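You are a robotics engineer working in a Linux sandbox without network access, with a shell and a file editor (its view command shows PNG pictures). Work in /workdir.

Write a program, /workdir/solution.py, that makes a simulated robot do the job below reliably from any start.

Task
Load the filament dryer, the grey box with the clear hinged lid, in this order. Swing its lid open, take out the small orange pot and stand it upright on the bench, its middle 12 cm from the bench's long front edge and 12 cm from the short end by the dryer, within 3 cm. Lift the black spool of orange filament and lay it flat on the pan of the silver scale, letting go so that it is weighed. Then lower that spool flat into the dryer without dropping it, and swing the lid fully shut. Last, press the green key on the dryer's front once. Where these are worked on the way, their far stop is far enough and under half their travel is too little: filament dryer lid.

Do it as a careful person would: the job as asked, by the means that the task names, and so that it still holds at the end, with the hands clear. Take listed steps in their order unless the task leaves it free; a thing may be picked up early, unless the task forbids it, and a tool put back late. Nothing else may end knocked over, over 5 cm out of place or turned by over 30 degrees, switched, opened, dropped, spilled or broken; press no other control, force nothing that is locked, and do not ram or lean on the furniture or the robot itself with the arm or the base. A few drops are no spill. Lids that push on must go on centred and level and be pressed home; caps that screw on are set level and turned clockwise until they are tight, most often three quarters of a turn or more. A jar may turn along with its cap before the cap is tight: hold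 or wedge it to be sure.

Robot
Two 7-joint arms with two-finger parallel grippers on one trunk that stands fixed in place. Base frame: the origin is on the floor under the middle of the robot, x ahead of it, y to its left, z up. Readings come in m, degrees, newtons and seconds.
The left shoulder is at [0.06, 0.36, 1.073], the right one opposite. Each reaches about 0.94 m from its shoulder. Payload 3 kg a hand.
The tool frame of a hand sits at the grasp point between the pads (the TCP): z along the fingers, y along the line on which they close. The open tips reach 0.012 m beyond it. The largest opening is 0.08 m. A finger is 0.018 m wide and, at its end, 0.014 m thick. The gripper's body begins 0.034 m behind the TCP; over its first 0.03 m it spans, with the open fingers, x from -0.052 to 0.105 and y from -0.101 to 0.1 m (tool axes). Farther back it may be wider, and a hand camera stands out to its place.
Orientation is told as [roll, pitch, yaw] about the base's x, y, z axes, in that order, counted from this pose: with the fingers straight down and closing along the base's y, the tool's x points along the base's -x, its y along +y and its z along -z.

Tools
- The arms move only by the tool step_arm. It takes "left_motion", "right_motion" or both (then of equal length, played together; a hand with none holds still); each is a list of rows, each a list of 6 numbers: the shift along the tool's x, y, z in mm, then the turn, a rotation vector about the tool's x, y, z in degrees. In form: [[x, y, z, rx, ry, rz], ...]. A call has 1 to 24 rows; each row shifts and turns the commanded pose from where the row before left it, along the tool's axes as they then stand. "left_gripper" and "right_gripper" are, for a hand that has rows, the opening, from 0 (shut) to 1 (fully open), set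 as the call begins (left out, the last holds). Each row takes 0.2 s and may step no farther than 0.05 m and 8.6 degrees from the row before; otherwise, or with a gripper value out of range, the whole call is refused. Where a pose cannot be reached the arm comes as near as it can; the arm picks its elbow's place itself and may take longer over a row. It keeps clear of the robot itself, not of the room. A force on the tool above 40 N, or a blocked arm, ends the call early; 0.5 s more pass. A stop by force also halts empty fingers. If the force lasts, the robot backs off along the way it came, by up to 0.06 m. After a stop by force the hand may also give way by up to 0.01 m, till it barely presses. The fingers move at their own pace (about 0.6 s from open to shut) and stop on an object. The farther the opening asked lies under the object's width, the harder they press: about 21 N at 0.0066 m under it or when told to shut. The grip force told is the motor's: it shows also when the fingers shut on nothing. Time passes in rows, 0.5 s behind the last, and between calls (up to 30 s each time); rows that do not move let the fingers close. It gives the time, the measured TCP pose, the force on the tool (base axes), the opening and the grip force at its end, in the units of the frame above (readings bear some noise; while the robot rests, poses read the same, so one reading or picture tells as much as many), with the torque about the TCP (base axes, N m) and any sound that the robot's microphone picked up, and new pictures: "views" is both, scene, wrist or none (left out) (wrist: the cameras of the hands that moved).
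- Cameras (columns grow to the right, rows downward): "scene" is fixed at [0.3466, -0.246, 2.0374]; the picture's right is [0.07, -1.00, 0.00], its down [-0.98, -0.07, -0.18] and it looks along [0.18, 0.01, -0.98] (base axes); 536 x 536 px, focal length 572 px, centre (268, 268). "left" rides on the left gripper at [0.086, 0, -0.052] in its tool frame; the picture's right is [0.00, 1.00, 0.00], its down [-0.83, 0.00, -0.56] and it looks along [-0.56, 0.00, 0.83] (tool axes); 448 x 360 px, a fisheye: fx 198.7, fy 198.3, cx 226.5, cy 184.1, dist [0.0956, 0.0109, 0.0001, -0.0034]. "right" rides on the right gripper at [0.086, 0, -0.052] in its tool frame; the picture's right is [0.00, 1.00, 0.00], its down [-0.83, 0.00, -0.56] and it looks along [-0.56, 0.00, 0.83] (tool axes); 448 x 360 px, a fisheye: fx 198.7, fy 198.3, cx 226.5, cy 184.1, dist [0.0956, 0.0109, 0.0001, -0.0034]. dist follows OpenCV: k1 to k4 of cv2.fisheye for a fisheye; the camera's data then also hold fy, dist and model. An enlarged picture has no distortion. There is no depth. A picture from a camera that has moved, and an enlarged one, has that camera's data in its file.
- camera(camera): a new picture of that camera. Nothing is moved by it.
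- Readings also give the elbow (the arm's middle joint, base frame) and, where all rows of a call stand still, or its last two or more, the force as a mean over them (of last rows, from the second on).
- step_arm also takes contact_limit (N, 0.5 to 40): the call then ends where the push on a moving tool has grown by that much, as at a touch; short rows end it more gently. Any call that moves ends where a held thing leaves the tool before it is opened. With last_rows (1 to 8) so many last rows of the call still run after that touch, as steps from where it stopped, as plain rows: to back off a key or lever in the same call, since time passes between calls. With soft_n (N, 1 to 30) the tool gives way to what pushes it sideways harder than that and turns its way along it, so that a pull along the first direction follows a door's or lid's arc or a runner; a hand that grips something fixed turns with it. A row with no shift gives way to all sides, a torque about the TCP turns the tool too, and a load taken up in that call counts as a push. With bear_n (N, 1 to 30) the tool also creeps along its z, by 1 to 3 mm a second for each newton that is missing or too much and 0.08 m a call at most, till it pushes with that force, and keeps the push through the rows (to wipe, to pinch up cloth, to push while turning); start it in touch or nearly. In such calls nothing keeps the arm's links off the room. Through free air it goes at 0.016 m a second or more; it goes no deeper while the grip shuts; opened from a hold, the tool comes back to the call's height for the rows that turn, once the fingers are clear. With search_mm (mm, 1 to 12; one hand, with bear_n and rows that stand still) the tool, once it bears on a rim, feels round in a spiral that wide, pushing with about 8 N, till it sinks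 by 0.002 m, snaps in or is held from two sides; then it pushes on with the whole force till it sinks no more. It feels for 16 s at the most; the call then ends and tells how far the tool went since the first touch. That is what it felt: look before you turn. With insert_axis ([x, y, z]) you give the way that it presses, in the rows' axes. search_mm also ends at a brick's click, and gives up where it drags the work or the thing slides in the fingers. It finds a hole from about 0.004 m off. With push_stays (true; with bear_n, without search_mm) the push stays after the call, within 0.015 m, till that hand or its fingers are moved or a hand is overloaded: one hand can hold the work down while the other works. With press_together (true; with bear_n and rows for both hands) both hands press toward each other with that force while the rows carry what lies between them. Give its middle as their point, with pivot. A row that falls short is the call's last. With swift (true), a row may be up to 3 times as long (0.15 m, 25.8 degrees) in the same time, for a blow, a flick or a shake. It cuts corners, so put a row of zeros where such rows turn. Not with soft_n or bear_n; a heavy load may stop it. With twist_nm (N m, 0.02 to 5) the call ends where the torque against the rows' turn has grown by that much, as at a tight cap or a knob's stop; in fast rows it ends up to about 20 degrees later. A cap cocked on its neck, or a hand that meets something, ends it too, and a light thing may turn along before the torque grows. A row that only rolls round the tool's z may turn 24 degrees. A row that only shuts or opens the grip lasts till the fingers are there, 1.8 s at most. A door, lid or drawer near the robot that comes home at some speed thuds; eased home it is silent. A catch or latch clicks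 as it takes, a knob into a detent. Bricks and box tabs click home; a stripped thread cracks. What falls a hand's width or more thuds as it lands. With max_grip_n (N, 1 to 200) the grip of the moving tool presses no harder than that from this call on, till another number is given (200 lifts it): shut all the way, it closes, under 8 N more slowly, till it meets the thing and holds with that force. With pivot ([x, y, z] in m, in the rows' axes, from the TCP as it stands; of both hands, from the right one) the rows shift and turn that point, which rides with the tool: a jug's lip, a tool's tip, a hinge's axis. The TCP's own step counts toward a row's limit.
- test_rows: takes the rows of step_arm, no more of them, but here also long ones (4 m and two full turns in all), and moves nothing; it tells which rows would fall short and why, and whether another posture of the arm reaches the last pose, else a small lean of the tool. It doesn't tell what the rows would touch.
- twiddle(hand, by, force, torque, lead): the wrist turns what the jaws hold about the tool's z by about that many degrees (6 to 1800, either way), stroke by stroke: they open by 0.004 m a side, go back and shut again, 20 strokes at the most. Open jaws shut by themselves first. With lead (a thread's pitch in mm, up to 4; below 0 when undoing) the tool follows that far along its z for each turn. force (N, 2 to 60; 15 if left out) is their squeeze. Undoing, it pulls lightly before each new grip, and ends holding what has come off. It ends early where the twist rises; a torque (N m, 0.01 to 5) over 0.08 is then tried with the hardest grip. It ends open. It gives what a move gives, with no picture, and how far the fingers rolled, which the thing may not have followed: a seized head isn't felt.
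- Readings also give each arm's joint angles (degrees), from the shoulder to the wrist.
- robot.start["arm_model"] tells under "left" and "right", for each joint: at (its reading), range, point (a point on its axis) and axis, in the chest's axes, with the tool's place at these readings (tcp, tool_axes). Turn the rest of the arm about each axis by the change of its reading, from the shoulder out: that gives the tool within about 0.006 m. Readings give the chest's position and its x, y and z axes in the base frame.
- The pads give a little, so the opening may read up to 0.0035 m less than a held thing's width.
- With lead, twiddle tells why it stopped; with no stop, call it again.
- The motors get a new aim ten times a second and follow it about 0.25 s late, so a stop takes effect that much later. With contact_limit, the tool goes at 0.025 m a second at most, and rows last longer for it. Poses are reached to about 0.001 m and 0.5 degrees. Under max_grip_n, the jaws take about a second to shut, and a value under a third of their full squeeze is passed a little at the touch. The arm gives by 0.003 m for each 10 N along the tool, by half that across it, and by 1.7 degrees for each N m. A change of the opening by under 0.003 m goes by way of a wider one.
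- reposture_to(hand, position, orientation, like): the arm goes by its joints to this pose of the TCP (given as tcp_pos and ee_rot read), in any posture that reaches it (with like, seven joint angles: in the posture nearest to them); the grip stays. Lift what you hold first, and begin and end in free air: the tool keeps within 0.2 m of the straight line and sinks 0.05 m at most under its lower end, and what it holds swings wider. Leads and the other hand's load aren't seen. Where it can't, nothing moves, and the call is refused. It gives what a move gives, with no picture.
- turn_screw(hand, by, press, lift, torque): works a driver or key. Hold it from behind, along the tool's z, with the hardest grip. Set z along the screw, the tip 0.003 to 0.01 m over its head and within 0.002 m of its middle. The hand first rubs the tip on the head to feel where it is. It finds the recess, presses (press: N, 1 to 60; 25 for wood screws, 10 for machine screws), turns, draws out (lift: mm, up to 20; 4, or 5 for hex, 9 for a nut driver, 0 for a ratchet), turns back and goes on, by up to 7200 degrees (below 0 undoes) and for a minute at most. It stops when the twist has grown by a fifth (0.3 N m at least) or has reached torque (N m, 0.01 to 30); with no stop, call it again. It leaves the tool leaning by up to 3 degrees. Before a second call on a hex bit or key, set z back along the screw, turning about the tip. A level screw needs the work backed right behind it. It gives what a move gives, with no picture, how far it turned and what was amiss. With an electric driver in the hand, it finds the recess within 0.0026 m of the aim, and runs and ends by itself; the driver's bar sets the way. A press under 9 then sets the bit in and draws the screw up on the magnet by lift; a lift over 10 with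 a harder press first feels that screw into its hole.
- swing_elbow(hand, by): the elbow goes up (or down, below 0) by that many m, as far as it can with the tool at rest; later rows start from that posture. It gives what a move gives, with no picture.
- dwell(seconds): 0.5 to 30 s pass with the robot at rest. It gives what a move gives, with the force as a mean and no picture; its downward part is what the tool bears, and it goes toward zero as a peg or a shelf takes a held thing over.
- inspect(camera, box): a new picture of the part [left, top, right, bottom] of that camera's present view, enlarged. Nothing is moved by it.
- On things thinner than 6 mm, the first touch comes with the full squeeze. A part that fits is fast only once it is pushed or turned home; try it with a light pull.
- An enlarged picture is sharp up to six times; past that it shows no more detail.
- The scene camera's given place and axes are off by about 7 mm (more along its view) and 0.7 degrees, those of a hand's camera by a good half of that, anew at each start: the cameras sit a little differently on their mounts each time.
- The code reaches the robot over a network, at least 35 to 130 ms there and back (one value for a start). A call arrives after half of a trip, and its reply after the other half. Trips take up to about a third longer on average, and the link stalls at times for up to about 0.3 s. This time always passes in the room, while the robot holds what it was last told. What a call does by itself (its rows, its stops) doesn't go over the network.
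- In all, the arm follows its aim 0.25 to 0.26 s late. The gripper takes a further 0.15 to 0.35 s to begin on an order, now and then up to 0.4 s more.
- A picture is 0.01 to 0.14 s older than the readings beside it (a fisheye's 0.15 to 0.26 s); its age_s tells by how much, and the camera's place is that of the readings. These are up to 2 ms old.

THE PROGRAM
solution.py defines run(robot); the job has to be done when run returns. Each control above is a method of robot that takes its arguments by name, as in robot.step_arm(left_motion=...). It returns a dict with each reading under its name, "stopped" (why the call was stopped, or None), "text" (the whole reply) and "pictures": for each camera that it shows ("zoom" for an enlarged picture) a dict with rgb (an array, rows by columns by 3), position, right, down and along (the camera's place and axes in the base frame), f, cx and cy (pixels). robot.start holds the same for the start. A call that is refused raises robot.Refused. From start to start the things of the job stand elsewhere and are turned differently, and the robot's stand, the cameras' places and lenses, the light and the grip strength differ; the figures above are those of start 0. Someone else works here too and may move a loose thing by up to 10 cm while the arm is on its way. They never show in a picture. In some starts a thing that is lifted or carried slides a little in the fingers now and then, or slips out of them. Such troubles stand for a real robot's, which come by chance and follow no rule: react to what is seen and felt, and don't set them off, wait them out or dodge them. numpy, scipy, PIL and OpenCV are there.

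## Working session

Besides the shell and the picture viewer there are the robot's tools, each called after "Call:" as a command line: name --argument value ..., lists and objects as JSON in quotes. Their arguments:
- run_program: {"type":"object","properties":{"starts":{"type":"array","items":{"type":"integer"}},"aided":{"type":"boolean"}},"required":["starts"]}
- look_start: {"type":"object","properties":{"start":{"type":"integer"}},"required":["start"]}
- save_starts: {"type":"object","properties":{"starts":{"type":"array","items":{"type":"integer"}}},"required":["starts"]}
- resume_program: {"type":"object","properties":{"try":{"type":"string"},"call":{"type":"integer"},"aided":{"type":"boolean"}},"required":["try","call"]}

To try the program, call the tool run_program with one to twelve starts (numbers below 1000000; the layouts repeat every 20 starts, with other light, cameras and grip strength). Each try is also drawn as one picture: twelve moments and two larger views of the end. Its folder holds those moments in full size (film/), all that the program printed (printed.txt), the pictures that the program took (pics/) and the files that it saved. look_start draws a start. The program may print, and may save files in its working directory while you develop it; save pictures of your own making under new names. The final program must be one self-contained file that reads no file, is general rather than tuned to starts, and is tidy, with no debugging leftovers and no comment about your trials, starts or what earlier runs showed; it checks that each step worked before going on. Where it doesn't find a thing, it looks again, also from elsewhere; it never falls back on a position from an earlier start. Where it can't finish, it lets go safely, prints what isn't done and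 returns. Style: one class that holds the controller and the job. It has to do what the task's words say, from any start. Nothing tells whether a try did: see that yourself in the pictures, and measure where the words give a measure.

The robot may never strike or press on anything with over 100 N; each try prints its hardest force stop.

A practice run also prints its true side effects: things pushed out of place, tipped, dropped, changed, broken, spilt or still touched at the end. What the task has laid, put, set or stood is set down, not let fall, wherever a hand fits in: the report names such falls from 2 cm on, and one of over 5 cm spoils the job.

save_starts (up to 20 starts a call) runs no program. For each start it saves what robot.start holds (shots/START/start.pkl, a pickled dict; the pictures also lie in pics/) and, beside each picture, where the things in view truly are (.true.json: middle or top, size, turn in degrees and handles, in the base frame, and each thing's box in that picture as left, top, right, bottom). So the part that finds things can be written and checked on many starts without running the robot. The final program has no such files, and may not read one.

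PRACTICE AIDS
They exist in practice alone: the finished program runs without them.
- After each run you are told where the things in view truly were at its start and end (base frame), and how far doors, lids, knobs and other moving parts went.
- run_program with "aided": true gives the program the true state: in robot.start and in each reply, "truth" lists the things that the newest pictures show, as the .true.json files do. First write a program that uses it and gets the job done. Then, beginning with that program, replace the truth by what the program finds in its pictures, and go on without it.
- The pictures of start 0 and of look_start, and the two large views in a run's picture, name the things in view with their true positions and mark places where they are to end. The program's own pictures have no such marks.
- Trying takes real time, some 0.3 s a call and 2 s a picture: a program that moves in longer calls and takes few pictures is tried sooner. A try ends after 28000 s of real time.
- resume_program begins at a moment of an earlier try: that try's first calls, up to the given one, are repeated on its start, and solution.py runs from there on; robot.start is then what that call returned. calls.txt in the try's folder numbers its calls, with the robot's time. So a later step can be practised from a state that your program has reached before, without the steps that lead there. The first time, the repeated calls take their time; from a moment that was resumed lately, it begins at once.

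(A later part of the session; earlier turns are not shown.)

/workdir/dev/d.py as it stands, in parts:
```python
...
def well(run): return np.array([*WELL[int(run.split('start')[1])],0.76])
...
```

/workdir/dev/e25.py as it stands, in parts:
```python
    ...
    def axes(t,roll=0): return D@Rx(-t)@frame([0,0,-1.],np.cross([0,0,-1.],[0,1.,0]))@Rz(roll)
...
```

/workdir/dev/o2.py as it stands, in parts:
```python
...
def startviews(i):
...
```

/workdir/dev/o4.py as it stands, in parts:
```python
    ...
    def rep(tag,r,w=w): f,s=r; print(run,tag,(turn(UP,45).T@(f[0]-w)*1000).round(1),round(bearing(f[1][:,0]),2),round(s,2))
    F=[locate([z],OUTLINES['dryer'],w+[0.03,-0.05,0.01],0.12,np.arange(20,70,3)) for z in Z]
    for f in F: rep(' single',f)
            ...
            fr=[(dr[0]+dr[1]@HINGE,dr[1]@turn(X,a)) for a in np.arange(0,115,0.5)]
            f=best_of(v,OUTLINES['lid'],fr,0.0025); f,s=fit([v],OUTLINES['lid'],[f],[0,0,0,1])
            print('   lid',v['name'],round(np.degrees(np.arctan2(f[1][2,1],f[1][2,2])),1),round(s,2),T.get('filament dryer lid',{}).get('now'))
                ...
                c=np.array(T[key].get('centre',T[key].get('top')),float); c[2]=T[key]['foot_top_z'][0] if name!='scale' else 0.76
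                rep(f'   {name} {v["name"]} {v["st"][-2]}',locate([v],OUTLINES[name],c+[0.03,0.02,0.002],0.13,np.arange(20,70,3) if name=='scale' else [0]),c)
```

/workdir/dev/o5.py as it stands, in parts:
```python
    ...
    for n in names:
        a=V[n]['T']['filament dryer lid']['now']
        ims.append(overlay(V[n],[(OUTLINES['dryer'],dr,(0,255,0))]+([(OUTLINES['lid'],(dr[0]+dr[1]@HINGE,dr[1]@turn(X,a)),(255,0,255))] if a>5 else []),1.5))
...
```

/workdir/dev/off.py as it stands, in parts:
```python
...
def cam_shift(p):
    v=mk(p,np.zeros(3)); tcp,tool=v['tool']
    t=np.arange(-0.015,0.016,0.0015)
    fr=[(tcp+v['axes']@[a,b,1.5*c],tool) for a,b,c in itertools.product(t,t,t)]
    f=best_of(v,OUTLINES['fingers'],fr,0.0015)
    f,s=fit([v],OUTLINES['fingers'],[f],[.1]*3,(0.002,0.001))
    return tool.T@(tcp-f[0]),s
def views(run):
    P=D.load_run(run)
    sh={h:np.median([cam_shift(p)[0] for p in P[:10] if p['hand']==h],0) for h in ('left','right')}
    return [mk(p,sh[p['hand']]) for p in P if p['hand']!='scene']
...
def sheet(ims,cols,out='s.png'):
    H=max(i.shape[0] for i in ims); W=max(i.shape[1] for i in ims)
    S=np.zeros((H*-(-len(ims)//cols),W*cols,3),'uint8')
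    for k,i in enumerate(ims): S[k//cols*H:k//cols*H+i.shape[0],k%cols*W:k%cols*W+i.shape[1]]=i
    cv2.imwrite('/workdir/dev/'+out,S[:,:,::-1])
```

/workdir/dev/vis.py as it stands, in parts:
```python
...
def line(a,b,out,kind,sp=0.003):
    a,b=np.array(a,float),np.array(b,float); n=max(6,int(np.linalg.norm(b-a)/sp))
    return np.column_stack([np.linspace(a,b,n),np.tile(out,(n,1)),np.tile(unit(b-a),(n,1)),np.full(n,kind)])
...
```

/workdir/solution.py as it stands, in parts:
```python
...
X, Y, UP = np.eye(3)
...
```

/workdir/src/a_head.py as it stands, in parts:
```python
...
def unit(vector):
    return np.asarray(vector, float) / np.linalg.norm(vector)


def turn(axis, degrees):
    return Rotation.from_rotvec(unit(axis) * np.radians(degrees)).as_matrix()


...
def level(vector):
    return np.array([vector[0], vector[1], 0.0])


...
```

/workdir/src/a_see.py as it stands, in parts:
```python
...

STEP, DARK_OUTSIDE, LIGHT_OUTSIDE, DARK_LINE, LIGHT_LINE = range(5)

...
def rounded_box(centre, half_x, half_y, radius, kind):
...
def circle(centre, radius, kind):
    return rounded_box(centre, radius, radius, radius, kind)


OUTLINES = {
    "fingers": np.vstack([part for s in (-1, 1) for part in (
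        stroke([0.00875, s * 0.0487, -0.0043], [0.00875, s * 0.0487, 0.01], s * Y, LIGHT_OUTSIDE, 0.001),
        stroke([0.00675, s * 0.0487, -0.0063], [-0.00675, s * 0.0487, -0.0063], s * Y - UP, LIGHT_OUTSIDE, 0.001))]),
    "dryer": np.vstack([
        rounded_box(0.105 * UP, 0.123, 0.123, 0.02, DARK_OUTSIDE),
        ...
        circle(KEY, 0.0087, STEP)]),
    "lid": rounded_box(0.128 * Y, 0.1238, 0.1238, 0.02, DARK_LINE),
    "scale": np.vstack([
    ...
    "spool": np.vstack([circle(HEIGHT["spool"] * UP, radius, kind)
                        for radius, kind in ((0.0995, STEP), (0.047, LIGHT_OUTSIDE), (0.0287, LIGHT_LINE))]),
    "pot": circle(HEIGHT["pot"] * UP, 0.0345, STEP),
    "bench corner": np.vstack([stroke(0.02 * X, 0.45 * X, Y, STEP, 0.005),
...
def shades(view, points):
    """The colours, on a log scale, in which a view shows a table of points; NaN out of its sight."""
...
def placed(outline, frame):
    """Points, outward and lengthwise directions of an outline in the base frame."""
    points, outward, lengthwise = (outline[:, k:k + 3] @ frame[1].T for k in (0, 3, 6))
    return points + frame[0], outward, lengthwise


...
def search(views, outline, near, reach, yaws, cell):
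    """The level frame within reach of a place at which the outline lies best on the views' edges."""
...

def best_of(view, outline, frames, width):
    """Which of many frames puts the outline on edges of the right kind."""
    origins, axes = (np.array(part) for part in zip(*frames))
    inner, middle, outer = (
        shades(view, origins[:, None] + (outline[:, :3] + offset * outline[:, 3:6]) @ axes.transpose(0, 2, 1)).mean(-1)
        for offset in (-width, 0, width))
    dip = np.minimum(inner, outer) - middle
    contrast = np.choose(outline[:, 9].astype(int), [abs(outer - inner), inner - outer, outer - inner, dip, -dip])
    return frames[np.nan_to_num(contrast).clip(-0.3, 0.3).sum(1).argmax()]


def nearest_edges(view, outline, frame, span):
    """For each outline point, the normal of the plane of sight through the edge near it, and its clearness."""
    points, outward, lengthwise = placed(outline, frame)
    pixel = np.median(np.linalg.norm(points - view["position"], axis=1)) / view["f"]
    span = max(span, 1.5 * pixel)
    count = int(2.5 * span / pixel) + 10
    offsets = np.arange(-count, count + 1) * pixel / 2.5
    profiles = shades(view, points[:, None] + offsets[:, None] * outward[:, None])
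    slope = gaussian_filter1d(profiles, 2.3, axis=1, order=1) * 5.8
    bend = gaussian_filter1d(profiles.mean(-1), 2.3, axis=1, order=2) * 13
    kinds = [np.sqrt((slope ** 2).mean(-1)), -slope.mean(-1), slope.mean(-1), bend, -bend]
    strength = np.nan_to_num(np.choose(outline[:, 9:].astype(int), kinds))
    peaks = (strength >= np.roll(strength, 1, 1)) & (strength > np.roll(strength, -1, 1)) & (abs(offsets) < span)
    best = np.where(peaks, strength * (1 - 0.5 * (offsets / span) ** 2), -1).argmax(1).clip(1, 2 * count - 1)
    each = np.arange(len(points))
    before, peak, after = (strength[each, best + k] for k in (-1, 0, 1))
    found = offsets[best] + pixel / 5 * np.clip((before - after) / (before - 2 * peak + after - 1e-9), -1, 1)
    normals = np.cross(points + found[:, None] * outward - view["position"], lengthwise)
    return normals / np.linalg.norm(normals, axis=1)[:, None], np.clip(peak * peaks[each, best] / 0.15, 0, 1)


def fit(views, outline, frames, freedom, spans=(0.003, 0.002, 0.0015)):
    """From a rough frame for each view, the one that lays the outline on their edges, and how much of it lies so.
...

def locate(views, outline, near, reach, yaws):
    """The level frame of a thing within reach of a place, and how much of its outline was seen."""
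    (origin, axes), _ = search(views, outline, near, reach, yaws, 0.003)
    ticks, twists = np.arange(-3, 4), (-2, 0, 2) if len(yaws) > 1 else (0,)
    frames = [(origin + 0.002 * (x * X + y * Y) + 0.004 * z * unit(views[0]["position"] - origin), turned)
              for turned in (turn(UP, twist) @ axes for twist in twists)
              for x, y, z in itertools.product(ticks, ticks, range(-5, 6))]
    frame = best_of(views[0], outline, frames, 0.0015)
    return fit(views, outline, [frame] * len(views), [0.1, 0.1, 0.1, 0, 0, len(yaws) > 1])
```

View /workdir/dev/s.png

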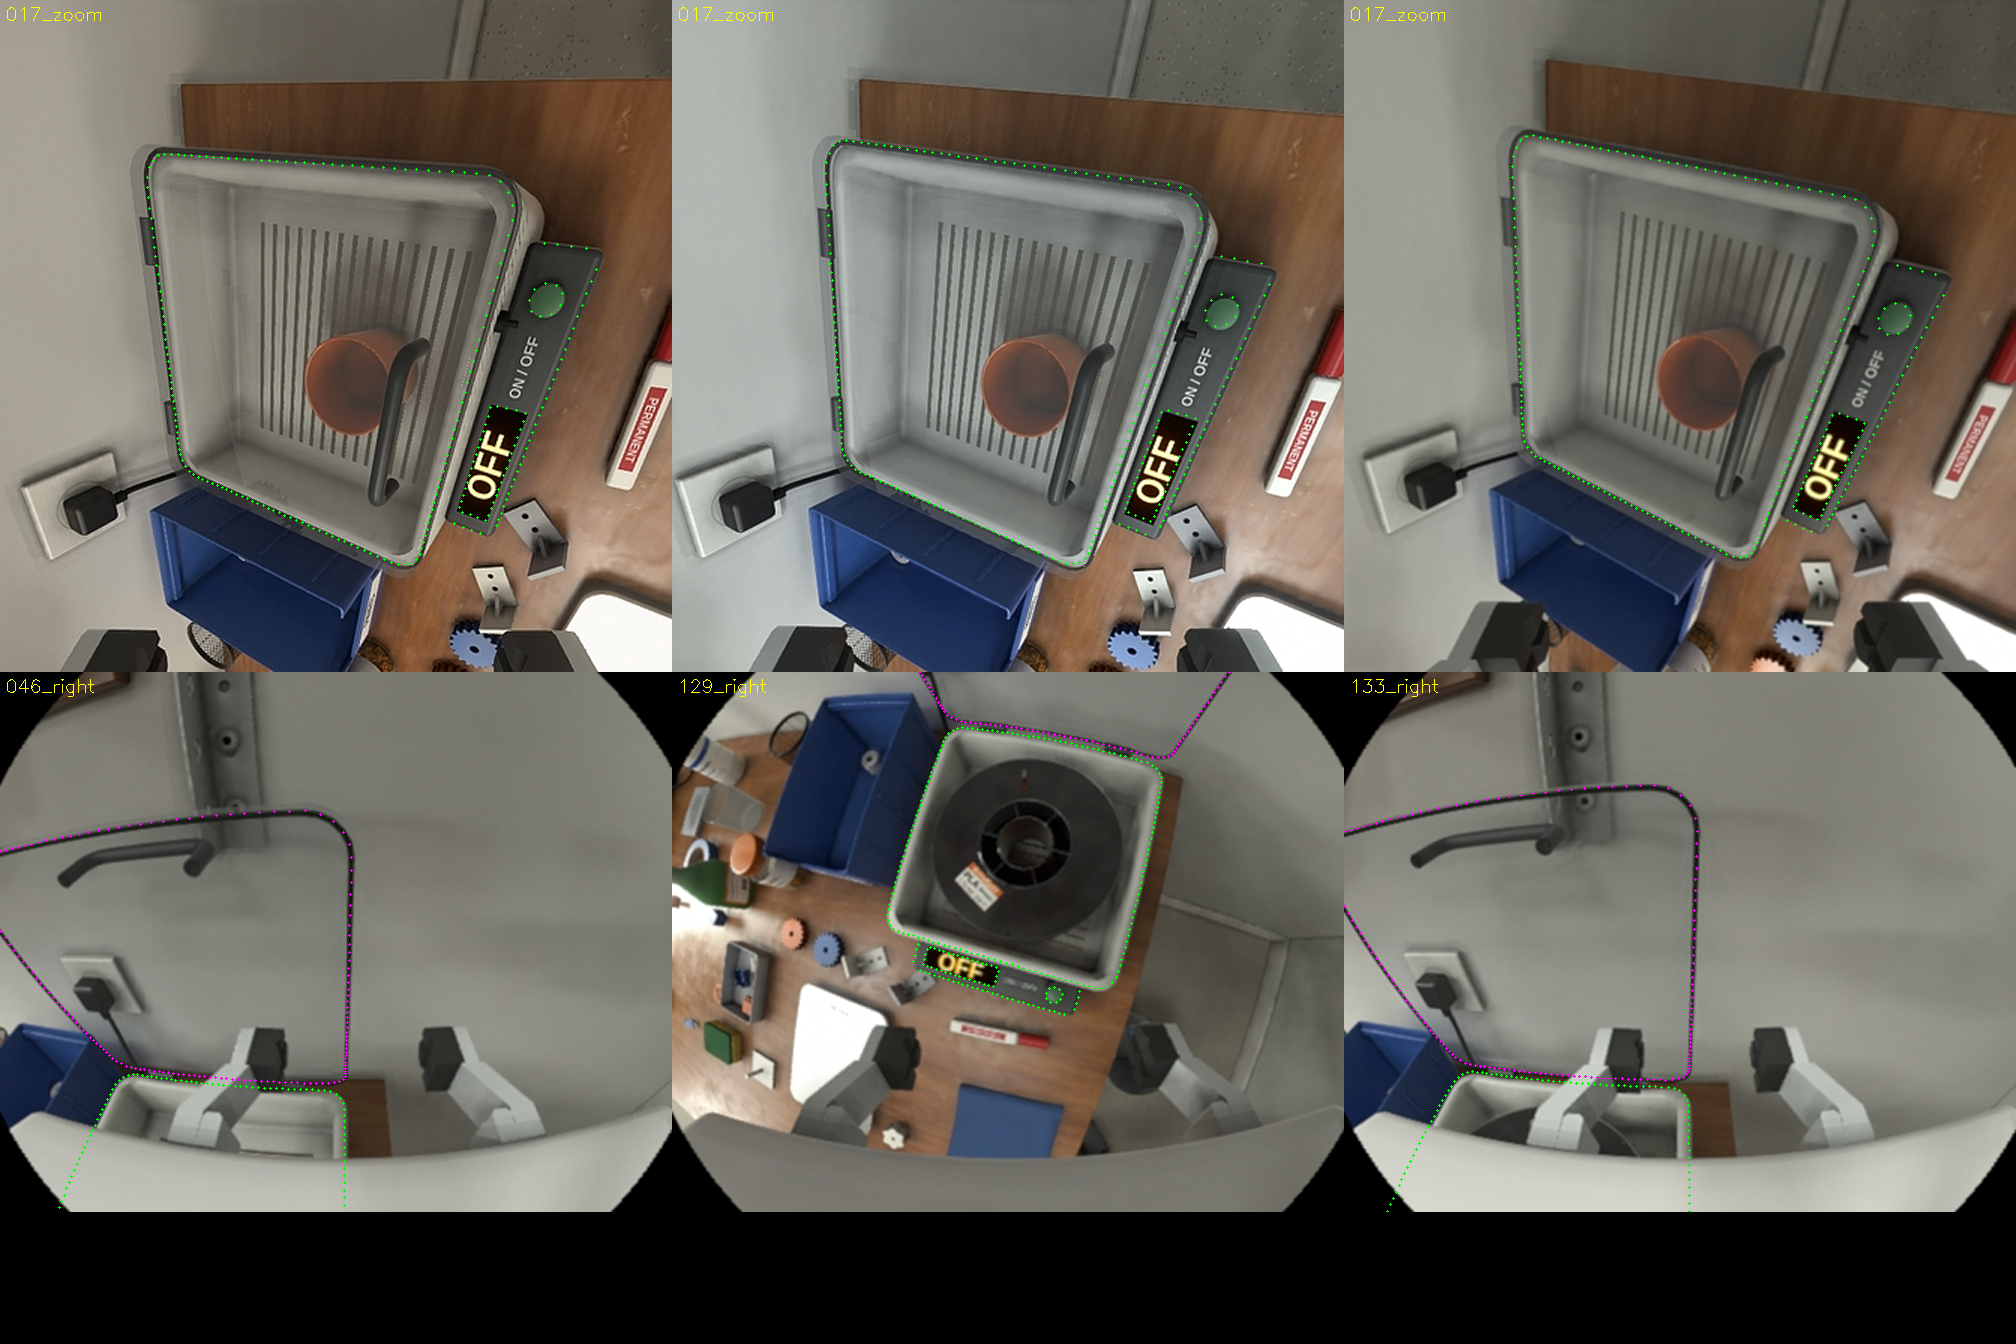

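```bash
cd /workdir/dev; python3 - <<'EOF'
s=open('../src/a_see.py').read()
s=s.replace("STEP, DARK_OUTSIDE, LIGHT_OUTSIDE, DARK_LINE, LIGHT_LINE = range(5)","DARK_OUTSIDE, STEP, LIGHT_OUTSIDE = -1, 0, 1")
s=s.replace('''rounded_box(0.128 * Y, 0.1238, 0.1238, 0.02, DARK_LINE),''','''np.vstack([rounded_box(0.128 * Y, 0.122, 0.122, 0.018, DARK_OUTSIDE),
                      rounded_box(0.128 * Y, 0.1256, 0.1256, 0.022, LIGHT_OUTSIDE)]),''')
s=s.replace("(0.0287, LIGHT_LINE)","(0.03, DARK_OUTSIDE)")
s=s.replace('circle(HEIGHT["pot"] * UP, 0.0345, STEP)','circle(HEIGHT["pot"] * UP, 0.033, STEP)')
s=s.replace('''    inner, middle, outer = (
        shades(view, origins[:, None] + (outline[:, :3] + offset * outline[:, 3:6]) @ axes.transpose(0, 2, 1)).mean(-1)
        for offset in (-width, 0, width))
    dip = np.minimum(inner, outer) - middle
    contrast = np.choose(outline[:, 9].astype(int), [abs(outer - inner), inner - outer, outer - inner, dip, -dip])
    return frames[np.nan_to_num(contrast).clip(-0.3, 0.3).sum(1).argmax()]
''','''    inner, outer = (shades(view, origins[:, None] + (outline[:, :3] + offset * outline[:, 3:6]) @ axes.swapaxes(1, 2))
                    for offset in (-width, width))
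    return frames[contrast(outer - inner, outline[:, 9]).clip(-0.3, 0.3).sum(1).argmax()]
''')
s=s.replace('''def best_of(''','''def contrast(change, kind):
    """How much a change of colour, going outward, looks like an edge of that kind."""
    return np.nan_to_num(np.where(kind == STEP, np.sqrt((change ** 2).mean(-1)), kind * change.mean(-1)))


def best_of(''')
s=s.replace('''    slope = gaussian_filter1d(profiles, 2.3, axis=1, order=1) * 5.8
    bend = gaussian_filter1d(profiles.mean(-1), 2.3, axis=1, order=2) * 13
    kinds = [np.sqrt((slope ** 2).mean(-1)), -slope.mean(-1), slope.mean(-1), bend, -bend]
    strength = np.nan_to_num(np.choose(outline[:, 9:].astype(int), kinds))
''','''    strength = contrast(gaussian_filter1d(profiles, 2.3, axis=1, order=1) * 5.8, outline[:, 9:])
''')
i=s.index('def locate')
s=s[:i]+'''def locate(view, outline, near, reach, yaws):
    """The level frame of a thing within reach of a place, and how much of its outline is seen there."""
    (origin, axes), _ = search([view], outline, near, reach, yaws, 0.003)
    turning, ticks = len(yaws) > 1, np.arange(-0.009, 0.01, 0.0015)
    results = []
    for rise in np.arange(-0.02, 0.021, 0.004):
        middle = origin + rise * unit(view["position"] - origin)
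        frames = [(middle + x * X + y * Y, turned) for x, y in itertools.product(ticks, ticks)
                  for turned in [axes, turn(UP, -1.2) @ axes, turn(UP, 1.2) @ axes][:1 + 2 * turning]]
        results.append(fit([view], outline, [best_of(view, outline, frames, 0.0015)], [0.1, 0.1, 0.1, 0, 0, turning]))
    return max(results, key=lambda result: result[1])
'''
open('../src/a_see.py','w').write(s)
s=open('o4.py').read().replace("locate([z]","locate(z").replace("locate([v]","locate(v").replace("fr,0.0025","fr,0.0015"); open('o4.py','w').write(s)
EOF
time python3 o4.py
```

```text
029_start14  single [-0.1 -0.2 -1.7] 45.06 0.83
029_start14  single [-0.9 -0.3  0.3] 45.08 0.93
029_start14  single [-0.1 -1.5  7.6] 45.07 0.56
029_start14  single [-0.8 -0.4  0.3] 45.09 0.92
029_start14  single [-0.8 -0.5  0.5] 45.07 0.96
029_start14 z12 tilt 0.002 [-0.1  0.   0.2] 45.04 0.93
029_start14 z12 tilt 0.001 [-0.1  0.   0.1] 45.11 0.92
   lid 016_right -0.6 0.6 -0.0
   lid 017_zoom -0.7 0.71 -0.0
   lid 020_right 0.5 0.6 -0.0
   lid 021_zoom 0.1 0.68 -0.0
   lid 046_right 83.6 0.57 84.1
029_start14    pot 049_right zoom [ 0.3  0.4 -1.6] 0.0 1.0
029_start14    pot 050_zoom find_pot [-0.3  0.8  0. ] 0.0 1.0
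029_start14    pot 053_right stand_pot [-0.3  1.1  0.6] 0.0 0.96
029_start14    pot 059_right stand_pot [0.2 0.6 1.7] 0.0 1.0
029_start14    pot 063_right stand_pot [ 0.8 -2.9  3.8] 0.0 1.0
029_start14    pot 069_right zoom [-0.9 -0.2 -3.6] 0.0 0.99
029_start14    pot 070_zoom find_pot [-0.4 -0.3 -0.3] 0.0 1.0
029_start14    scale 073_right zoom [-0.9 -0.   0.6] 45.01 0.91
029_start14    scale 074_zoom find_scale [-1.2 -0.2 -0.1] 45.0 0.94
029_start14    spool 078_left zoom [-1.6  2.2 -1.1] 0.0 0.86
029_start14    spool 079_zoom find_spool [-1.5  1.8 -1.3] 0.0 0.83
029_start14    spool 083_left carry_spool [-1.  -0.5 -0. ] 0.0 0.71
029_start14    spool 088_left carry_spool [-0.2  0.5  2.1] 0.0 0.51
029_start14    spool 094_left carry_spool [-0.5 -0.1  2.6] 0.0 0.5
029_start14    spool 100_left zoom [ 0.2  0.6 -4.1] 0.0 0.84
029_start14    spool 101_zoom find_spool [-0.3  0.8 -2.9] 0.0 0.88
029_start14    spool 106_right zoom [ 0.9 -0.5 -2.6] 0.0 0.83
029_start14    spool 107_zoom find_spool [ 0.3 -0.6 -1.9] 0.0 0.94
029_start14    spool 111_right carry_spool [ 1.7  1.  -0.3] 0.0 0.82
029_start14    spool 116_right carry_spool [2.  2.2 0.6] 0.0 0.59
029_start14    spool 119_right carry_spool [-0.3  1.2  2.5] 0.0 0.59
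029_start14    spool 125_right zoom [-0.3  0.5 -2.2] 0.0 0.82
029_start14    spool 126_zoom find_spool [-0.6  0.4 -1.9] 0.0 0.88
   lid 129_right 83.1 0.39 84.1
   lid 130_zoom 84.2 0.3 84.1
   lid 133_right 83.8 0.54 84.1
   lid 156_right 0.5 0.61 -0.0
   lid 157_zoom 0.1 0.7 -0.0
   lid 171_right 0.5 0.59 -0.0
   lid 172_zoom 0.0 0.63 -0.0
029_start0  single [ 1.9  1.3 -1.7] 44.91 0.9
029_start0  single [-1.9  1.6 -1.5] 44.87 0.95
029_start0 z12 tilt 0.002 [-0.  -0.  -0.3] 44.89 0.96
029_start0 z12 tilt 0.001 [-0.5  0.4 -0.5] 44.91 0.96
   lid 016_right 0.7 0.26 -0.0
   lid 017_zoom 0.6 0.27 -0.0
   lid 020_right 1.1 0.28 -0.0
   lid 021_zoom 1.9 0.44 -0.0
   lid 040_right 84.0 0.66 84.3
029_start0    pot 042_right zoom [-0.7  1.6 -1.5] 0.0 1.0
029_start0    pot 043_zoom find_pot [-1.6  2.1 -0.4] 0.0 1.0
029_start0    pot 048_right stand_pot [-1.   1.1  1.1] 0.0 0.97
029_start0    pot 054_right stand_pot [-0.1 -0.7  2.9] 0.0 0.96
029_start0    pot 059_right stand_pot [-0.3  1.1  0.7] 0.0 0.97
029_start0    pot 066_right zoom [-2.5  0.6 -1.4] 0.0 1.0
029_start0    pot 067_zoom find_pot [-2.2  0.3  0.9] 0.0 1.0
029_start0    scale 069_right zoom [-1.7  0.6 -1.6] 44.72 0.88
029_start0    scale 070_zoom find_scale [-2.1  0.6 -2.2] 44.71 0.93
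029_start0    spool 074_right zoom [-0.7  0.7 -1. ] 0.0 0.75
029_start0    spool 075_zoom find_spool [-1.3  0.5 -1.3] 0.0 0.84
029_start0    spool 078_right carry_spool [-1.2  0.7  0.3] 0.0 0.77
029_start19  single [ 0.3 -0.3 -1.8] 44.95 0.93
029_start19  single [-0.9  0.2 -0.3] 44.9 0.93
029_start19 z12 tilt 0.002 [-0.3  0.  -0.2] 44.81 0.93
029_start19 z12 tilt 0.001 [-0.4  0.1 -0.3] 44.9 0.92
   lid 016_right -0.2 0.63 -0.0
   lid 017_zoom -0.3 0.77 -0.0
   lid 020_right 0.4 0.54 -0.0
   lid 021_zoom 0.3 0.76 -0.0
   lid 042_right 84.3 0.54 84.8
029_start19    pot 045_right zoom [ 0.3  0.6 -2.5] 0.0 0.99
029_start19    pot 046_zoom find_pot [-0.3  1.1 -0.6] 0.0 1.0
029_start19    pot 049_right stand_pot [-0.1  0.6  0.2] 0.0 1.0
027_start9  single [-0.2 -0.6 -2. ] 44.65 0.86
027_start9  single [-1.   0.5 -0.3] 44.66 0.96
027_start9 z12 tilt 0.002 [-0.7 -0.  -0.3] 44.62 0.95
027_start9 z12 tilt 0.001 [-0.7  0.1 -0.3] 44.67 0.96
   lid 016_right -0.3 0.78 -0.0
   lid 017_zoom -0.6 0.83 -0.0
   lid 020_right 0.3 0.68 -0.0
   lid 021_zoom 0.1 0.78 -0.0
027_start0  single [ 1.9  1.  -1.6] 44.93 0.86
027_start0  single [-1.5  1.5 -1.3] 44.85 0.95
027_start0 z12 tilt 0.002 [ 0.1  0.  -0.2] 44.87 0.96
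027_start0 z12 tilt 0.001 [-0.2  0.4 -0.4] 44.87 0.95
   lid 016_right 0.5 0.33 -0.0
   lid 017_zoom 0.4 0.32 -0.0
   lid 020_right 0.7 0.31 -0.0
   lid 021_zoom 1.7 0.48 -0.0
027_start14  single [ 0.  -0.1 -1.8] 45.04 0.86
027_start14  single [-0.6 -0.1  0.2] 45.08 0.93
027_start14 z12 tilt 0.002 [-0.   0.2 -0. ] 45.03 0.93
027_start14 z12 tilt 0.001 [-0.1  0.2 -0.1] 45.11 0.93
   lid 016_right -0.5 0.63 -0.0
   lid 017_zoom -0.6 0.75 -0.0
   lid 020_right 0.5 0.59 -0.0
   lid 021_zoom 0.2 0.76 -0.0
real	0m35.565s
user	0m35.282s
sys	0m1.555s
```

```bash
cd /workdir/dev; cat > o6.py <<'EOF'
from off import *
ims=[]
for run in ('029_start14','029_start0','029_start19'):
    V=views(run); w=D.well(run); dr=(w,turn(UP,45))
    for v in V:
        if 'zoom' in v['name'] and v['T'].get('filament dryer lid',{}).get('now',0)>70 and np.linalg.norm(level(v['position']-w))<0.2:
            O=rounded_box(0.104*UP,0.125,0.125,0.02,STEP); P,N,_=placed(O,dr); t=np.arange(-0.025,0.012,0.0002)
            c=np.exp(np.nan_to_num(shades(v,P[None]+t[:,None,None]*N[None]),nan=3))-20
            im=cv2.resize(c.clip(0,255).astype('uint8'),None,fx=3,fy=1)
            for k in np.arange(-0.025,0.012,0.005): cv2.line(im,(0,int((k+0.025)/0.0002)),(30 if abs(k)<1e-6 else 10,int((k+0.025)/0.0002)),(255,255,0))
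            for x in range(0,im.shape[1],20): cv2.circle(im,(x,125),1,(0,255,0))
            cv2.putText(im,run+' '+v['name'],(40,15),0,0.5,(255,255,0)); ims.append(im)
sheet(ims,1)
EOF
python3 o6.py
```

```text
(no output)
```

View /workdir/dev/s.png

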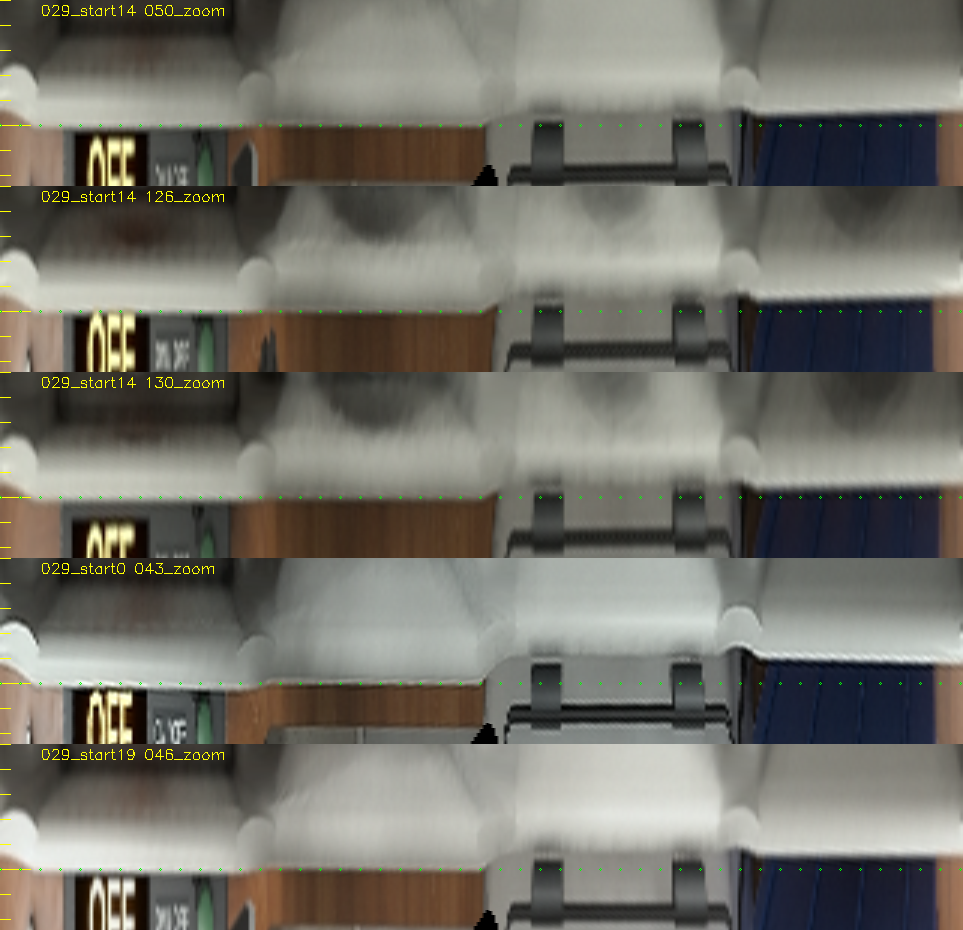

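```bash
cd /workdir/dev; cat > o7.py <<'EOF'
from off import *
panel=OUTLINES['dryer'][len(rounded_box(0.105 * UP, 0.123, 0.123, 0.02, DARK_OUTSIDE)):]
data=[]
for run in ('029_start14','029_start0','029_start19'):
    V=views(run); w=D.well(run)
    data+=[(v,w) for v in V if 'zoom' in v['name'] and v['T'].get('filament dryer lid',{}).get('now',0)>70 and np.linalg.norm(level(v['position']-w))<0.2]
for half in (0.124,0.1245,0.125):
    for z in (0.098,0.100,0.102):
        O=np.vstack([rounded_box(z*UP,half,half,0.022,STEP),panel]); out=[]
        for v,w in data:
            f,s=fit([v],O,[(w,turn(UP,45))],[.1,.1,.1,0,0,1]); out.append(f"{(turn(UP,45).T@(f[0]-w)*1000).round(1)} {s:.2f}")
        print(half,z,*out)
EOF
python3 o7.py
cat > o8.py <<'EOF'
from o2 import *
for i in range(20):
    V,T,s=startviews(i) if 0 else (None,None,pickle.load(open(f'/workdir/shots/{i}/start.pkl','rb')))
    T={}
    for f in glob.glob(f'/workdir/shots/{i}/pics/*.true.json'):
        j=json.load(open(f)); j=j if isinstance(j,list) else j.get('things',j); T.update({t['name']:t for t in j})
    sh={h:np.add(s['chest position'],m['point'][1]) for h,m in s['arm_model'].items()}
    sp=np.array(T['part-used orange filament spool']['centre']); pan=np.array(T['kitchen scale pan']['top'])
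    print(i,sp[:2],pan[:2],[(h[0],round(np.linalg.norm(level(sp-sh[h])),3),round(np.linalg.norm(level(pan-sh[h])),3)) for h in sh],s['left_tcp_pos'],s['right_tcp_pos'],s['left_ee_rot'],s['right_ee_rot'])
EOF
python3 o8.py | sed 's/np.float64//g'
```

```text
0.124 0.098 [ 1.2 -0.9  2.5] 0.58 [ 1.8 -0.2  1.2] 0.51 [-2.2 -0.3  2. ] 0.55 [-0.1  1.1  1.2] 0.57 [ 1.2 -0.3  2.3] 0.57
0.124 0.1 [-0.6 -1.   2.9] 0.58 [-1.2  0.1  3.7] 0.55 [-1.2 -0.3  4.1] 0.64 [-2.   1.8  2. ] 0.73 [-1.2 -0.4  3.4] 0.63
0.124 0.102 [-1.2 -0.7  1.8] 0.69 [-1.3  1.   2. ] 0.67 [-1.1 -0.2  2.3] 0.66 [-2.   2.1  0. ] 0.80 [-1.2  0.6  1.7] 0.68
0.1245 0.098 [-2.2 -0.8  2.1] 0.56 [-1.6  1.1  3.4] 0.56 [-1.6  0.1  2.7] 0.53 [-0.3  1.3  0.8] 0.64 [ 0.4 -0.   2.5] 0.57
0.1245 0.1 [-1.  -0.8  2.9] 0.67 [-1.1  0.8  3. ] 0.65 [-0.9  0.1  3.3] 0.67 [-1.9  1.9  1. ] 0.83 [-1.1  0.7  2.9] 0.63
0.1245 0.102 [-1.1 -0.3  1.1] 0.71 [-1.1  0.6  0.9] 0.71 [-0.9  0.1  1.3] 0.70 [-1.9  2.1 -0.8] 0.90 [-1.1  0.8  0.9] 0.82
0.125 0.098 [-1.1 -0.1  3.5] 0.61 [-1.   1.   3.7] 0.64 [-0.8  0.6  4.2] 0.65 [-1.8  1.7  2.1] 0.84 [-0.9  1.   3.9] 0.69
0.125 0.1 [-0.9 -0.3  2.1] 0.74 [-0.9  0.4  1.9] 0.71 [-0.8  0.2  2.2] 0.80 [-1.8  1.9  0.1] 0.88 [-0.9  0.6  1.9] 0.76
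0.125 0.102 [-0.9  0.3  0.1] 0.88 [-0.9  0.4 -0.1] 0.84 [-0.8  0.3  0.3] 0.84 [-1.8  2.  -1.7] 0.94 [-0.9  0.8 -0.1] 0.90
0 [0.543 0.109] [ 0.783 -0.076] [('l', (0.544), (0.844)), ('r', (0.673), (0.777))] [0.4105, -0.0033, 1.3165] [0.395, -0.3387, 1.275] [0.0, 0.0, 0.0] [0.0, 0.0, 0.0]
1 [0.62 0.18] [ 0.819 -0.041] [('l', (0.588), (0.858)), ('r', (0.778), (0.823))] [0.5579, 0.0447, 1.2447] [0.4471, -0.4366, 1.2364] [0.0, 0.0, 0.0] [0.0, 0.0, 0.0]
2 [0.633 0.22 ] [ 0.819 -0.041] [('l', (0.59), (0.858)), ('r', (0.815), (0.823))] [0.5573, 0.0541, 1.2668] [0.4674, -0.4704, 1.2351] [0.0, 0.0, 0.0] [0.0, 0.0, 0.0]
3 [0.667 0.3  ] [ 0.819 -0.041] [('l', (0.61), (0.858)), ('r', (0.897), (0.823))] [0.4105, -0.0065, 1.3093] [0.4171, -0.4246, 1.2384] [0.0, 0.0, 0.0] [0.0, 0.0, 0.0]
4 [0.601 0.157] [ 0.783 -0.076] [('l', (0.578), (0.844)), ('r', (0.748), (0.777))] [0.4852, 0.0069, 1.2914] [0.4707, -0.4882, 1.2362] [0.0, 0.0, 0.0] [0.0, 0.0, 0.0]
5 [0.708 0.274] [ 0.819 -0.041] [('l', (0.653), (0.858)), ('r', (0.906), (0.823))] [0.4843, 0.0273, 1.3015] [0.5141, -0.4132, 1.2312] [0.0, 0.0, 0.0] [0.0, 0.0, 0.0]
6 [0.584 0.157] [ 0.819 -0.041] [('l', (0.562), (0.858)), ('r', (0.736), (0.823))] [0.5754, 0.0752, 1.2501] [0.49, -0.4319, 1.3246] [0.0, 0.0, 0.0] [0.0, 0.0, 0.0]
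7 [0.529 0.109] [ 0.819 -0.041] [('l', (0.532), (0.858)), ('r', (0.663), (0.823))] [0.5179, 0.0686, 1.2595] [0.3745, -0.3822, 1.296] [0.0, 0.0, 0.0] [0.0, 0.0, 0.0]
8 [0.637 0.216] [ 0.819 -0.041] [('l', (0.595), (0.858)), ('r', (0.815), (0.823))] [0.5705, 0.0529, 1.2258] [0.5034, -0.417, 1.2836] [0.0, 0.0, 0.0] [0.0, 0.0, 0.0]
9 [0.705 0.214] [ 0.819 -0.112] [('l', (0.661), (0.894)), ('r', (0.864), (0.799))] [0.5584, 0.0387, 1.2554] [0.4624, -0.4659, 1.2479] [0.0, 0.0, 0.0] [0.0, 0.0, 0.0]
10 [0.682 0.198] [ 0.819 -0.041] [('l', (0.643), (0.859)), ('r', (0.836), (0.823))] [0.4792, 0.0756, 1.2632] [0.4242, -0.3323, 1.2754] [0.0, 0.0, 0.0] [0.0, 0.0, 0.0]
11 [0.565 0.172] [ 0.783 -0.076] [('l', (0.539), (0.844)), ('r', (0.733), (0.777))] [0.5599, -0.0094, 1.2311] [0.3878, -0.4294, 1.2869] [0.0, 0.0, 0.0] [0.0, 0.0, 0.0]
12 [0.713 0.282] [ 0.819 -0.041] [('l', (0.657), (0.858)), ('r', (0.915), (0.823))] [0.6087, 0.0467, 1.2255] [0.5152, -0.4309, 1.2526] [0.0, 0.0, 0.0] [0.0, 0.0, 0.0]
13 [0.604 0.195] [ 0.819 -0.041] [('l', (0.568), (0.858)), ('r', (0.777), (0.823))] [0.4104, -0.0174, 1.3122] [0.4804, -0.4331, 1.3226] [0.0, 0.0, 0.0] [0.0, 0.0, 0.0]
14 [0.758 0.337] [ 0.819 -0.041] [('l', (0.698), (0.858)), ('r', (0.986), (0.823))] [0.4847, 0.0197, 1.2837] [0.4588, -0.3312, 1.3231] [0.0, 0.0, 0.0] [0.0, 0.0, 0.0]
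15 [0.604 0.206] [ 0.783 -0.076] [('l', (0.565), (0.844)), ('r', (0.785), (0.777))] [0.5309, -0.0426, 1.2656] [0.4201, -0.4941, 1.3252] [0.0, 0.0, 0.0] [0.0, 0.0, 0.0]
16 [0.552 0.143] [ 0.819 -0.041] [('l', (0.538), (0.858)), ('r', (0.704), (0.823))] [0.5594, -0.002, 1.2472] [0.3454, -0.3932, 1.2814] [0.0, 0.0, 0.0] [0.0, 0.0, 0.0]
17 [0.59  0.161] [ 0.819 -0.041] [('l', (0.566), (0.858)), ('r', (0.743), (0.823))] [0.5595, 0.005, 1.2393] [0.3961, -0.3284, 1.2971] [0.0, 0.0, 0.0] [0.0, 0.0, 0.0]
18 [0.53  0.088] [ 0.819 -0.041] [('l', (0.543), (0.858)), ('r', (0.649), (0.823))] [0.5417, 0.0595, 1.2421] [0.461, -0.4091, 1.2861] [0.0, 0.0, 0.0] [0.0, 0.0, 0.0]
19 [0.74  0.267] [ 0.819 -0.041] [('l', (0.686), (0.859)), ('r', (0.925), (0.823))] [0.48, 0.0709, 1.268] [0.4833, -0.4693, 1.2492] [0.0, 0.0, 0.0] [0.0, 0.0, 0.0]
```

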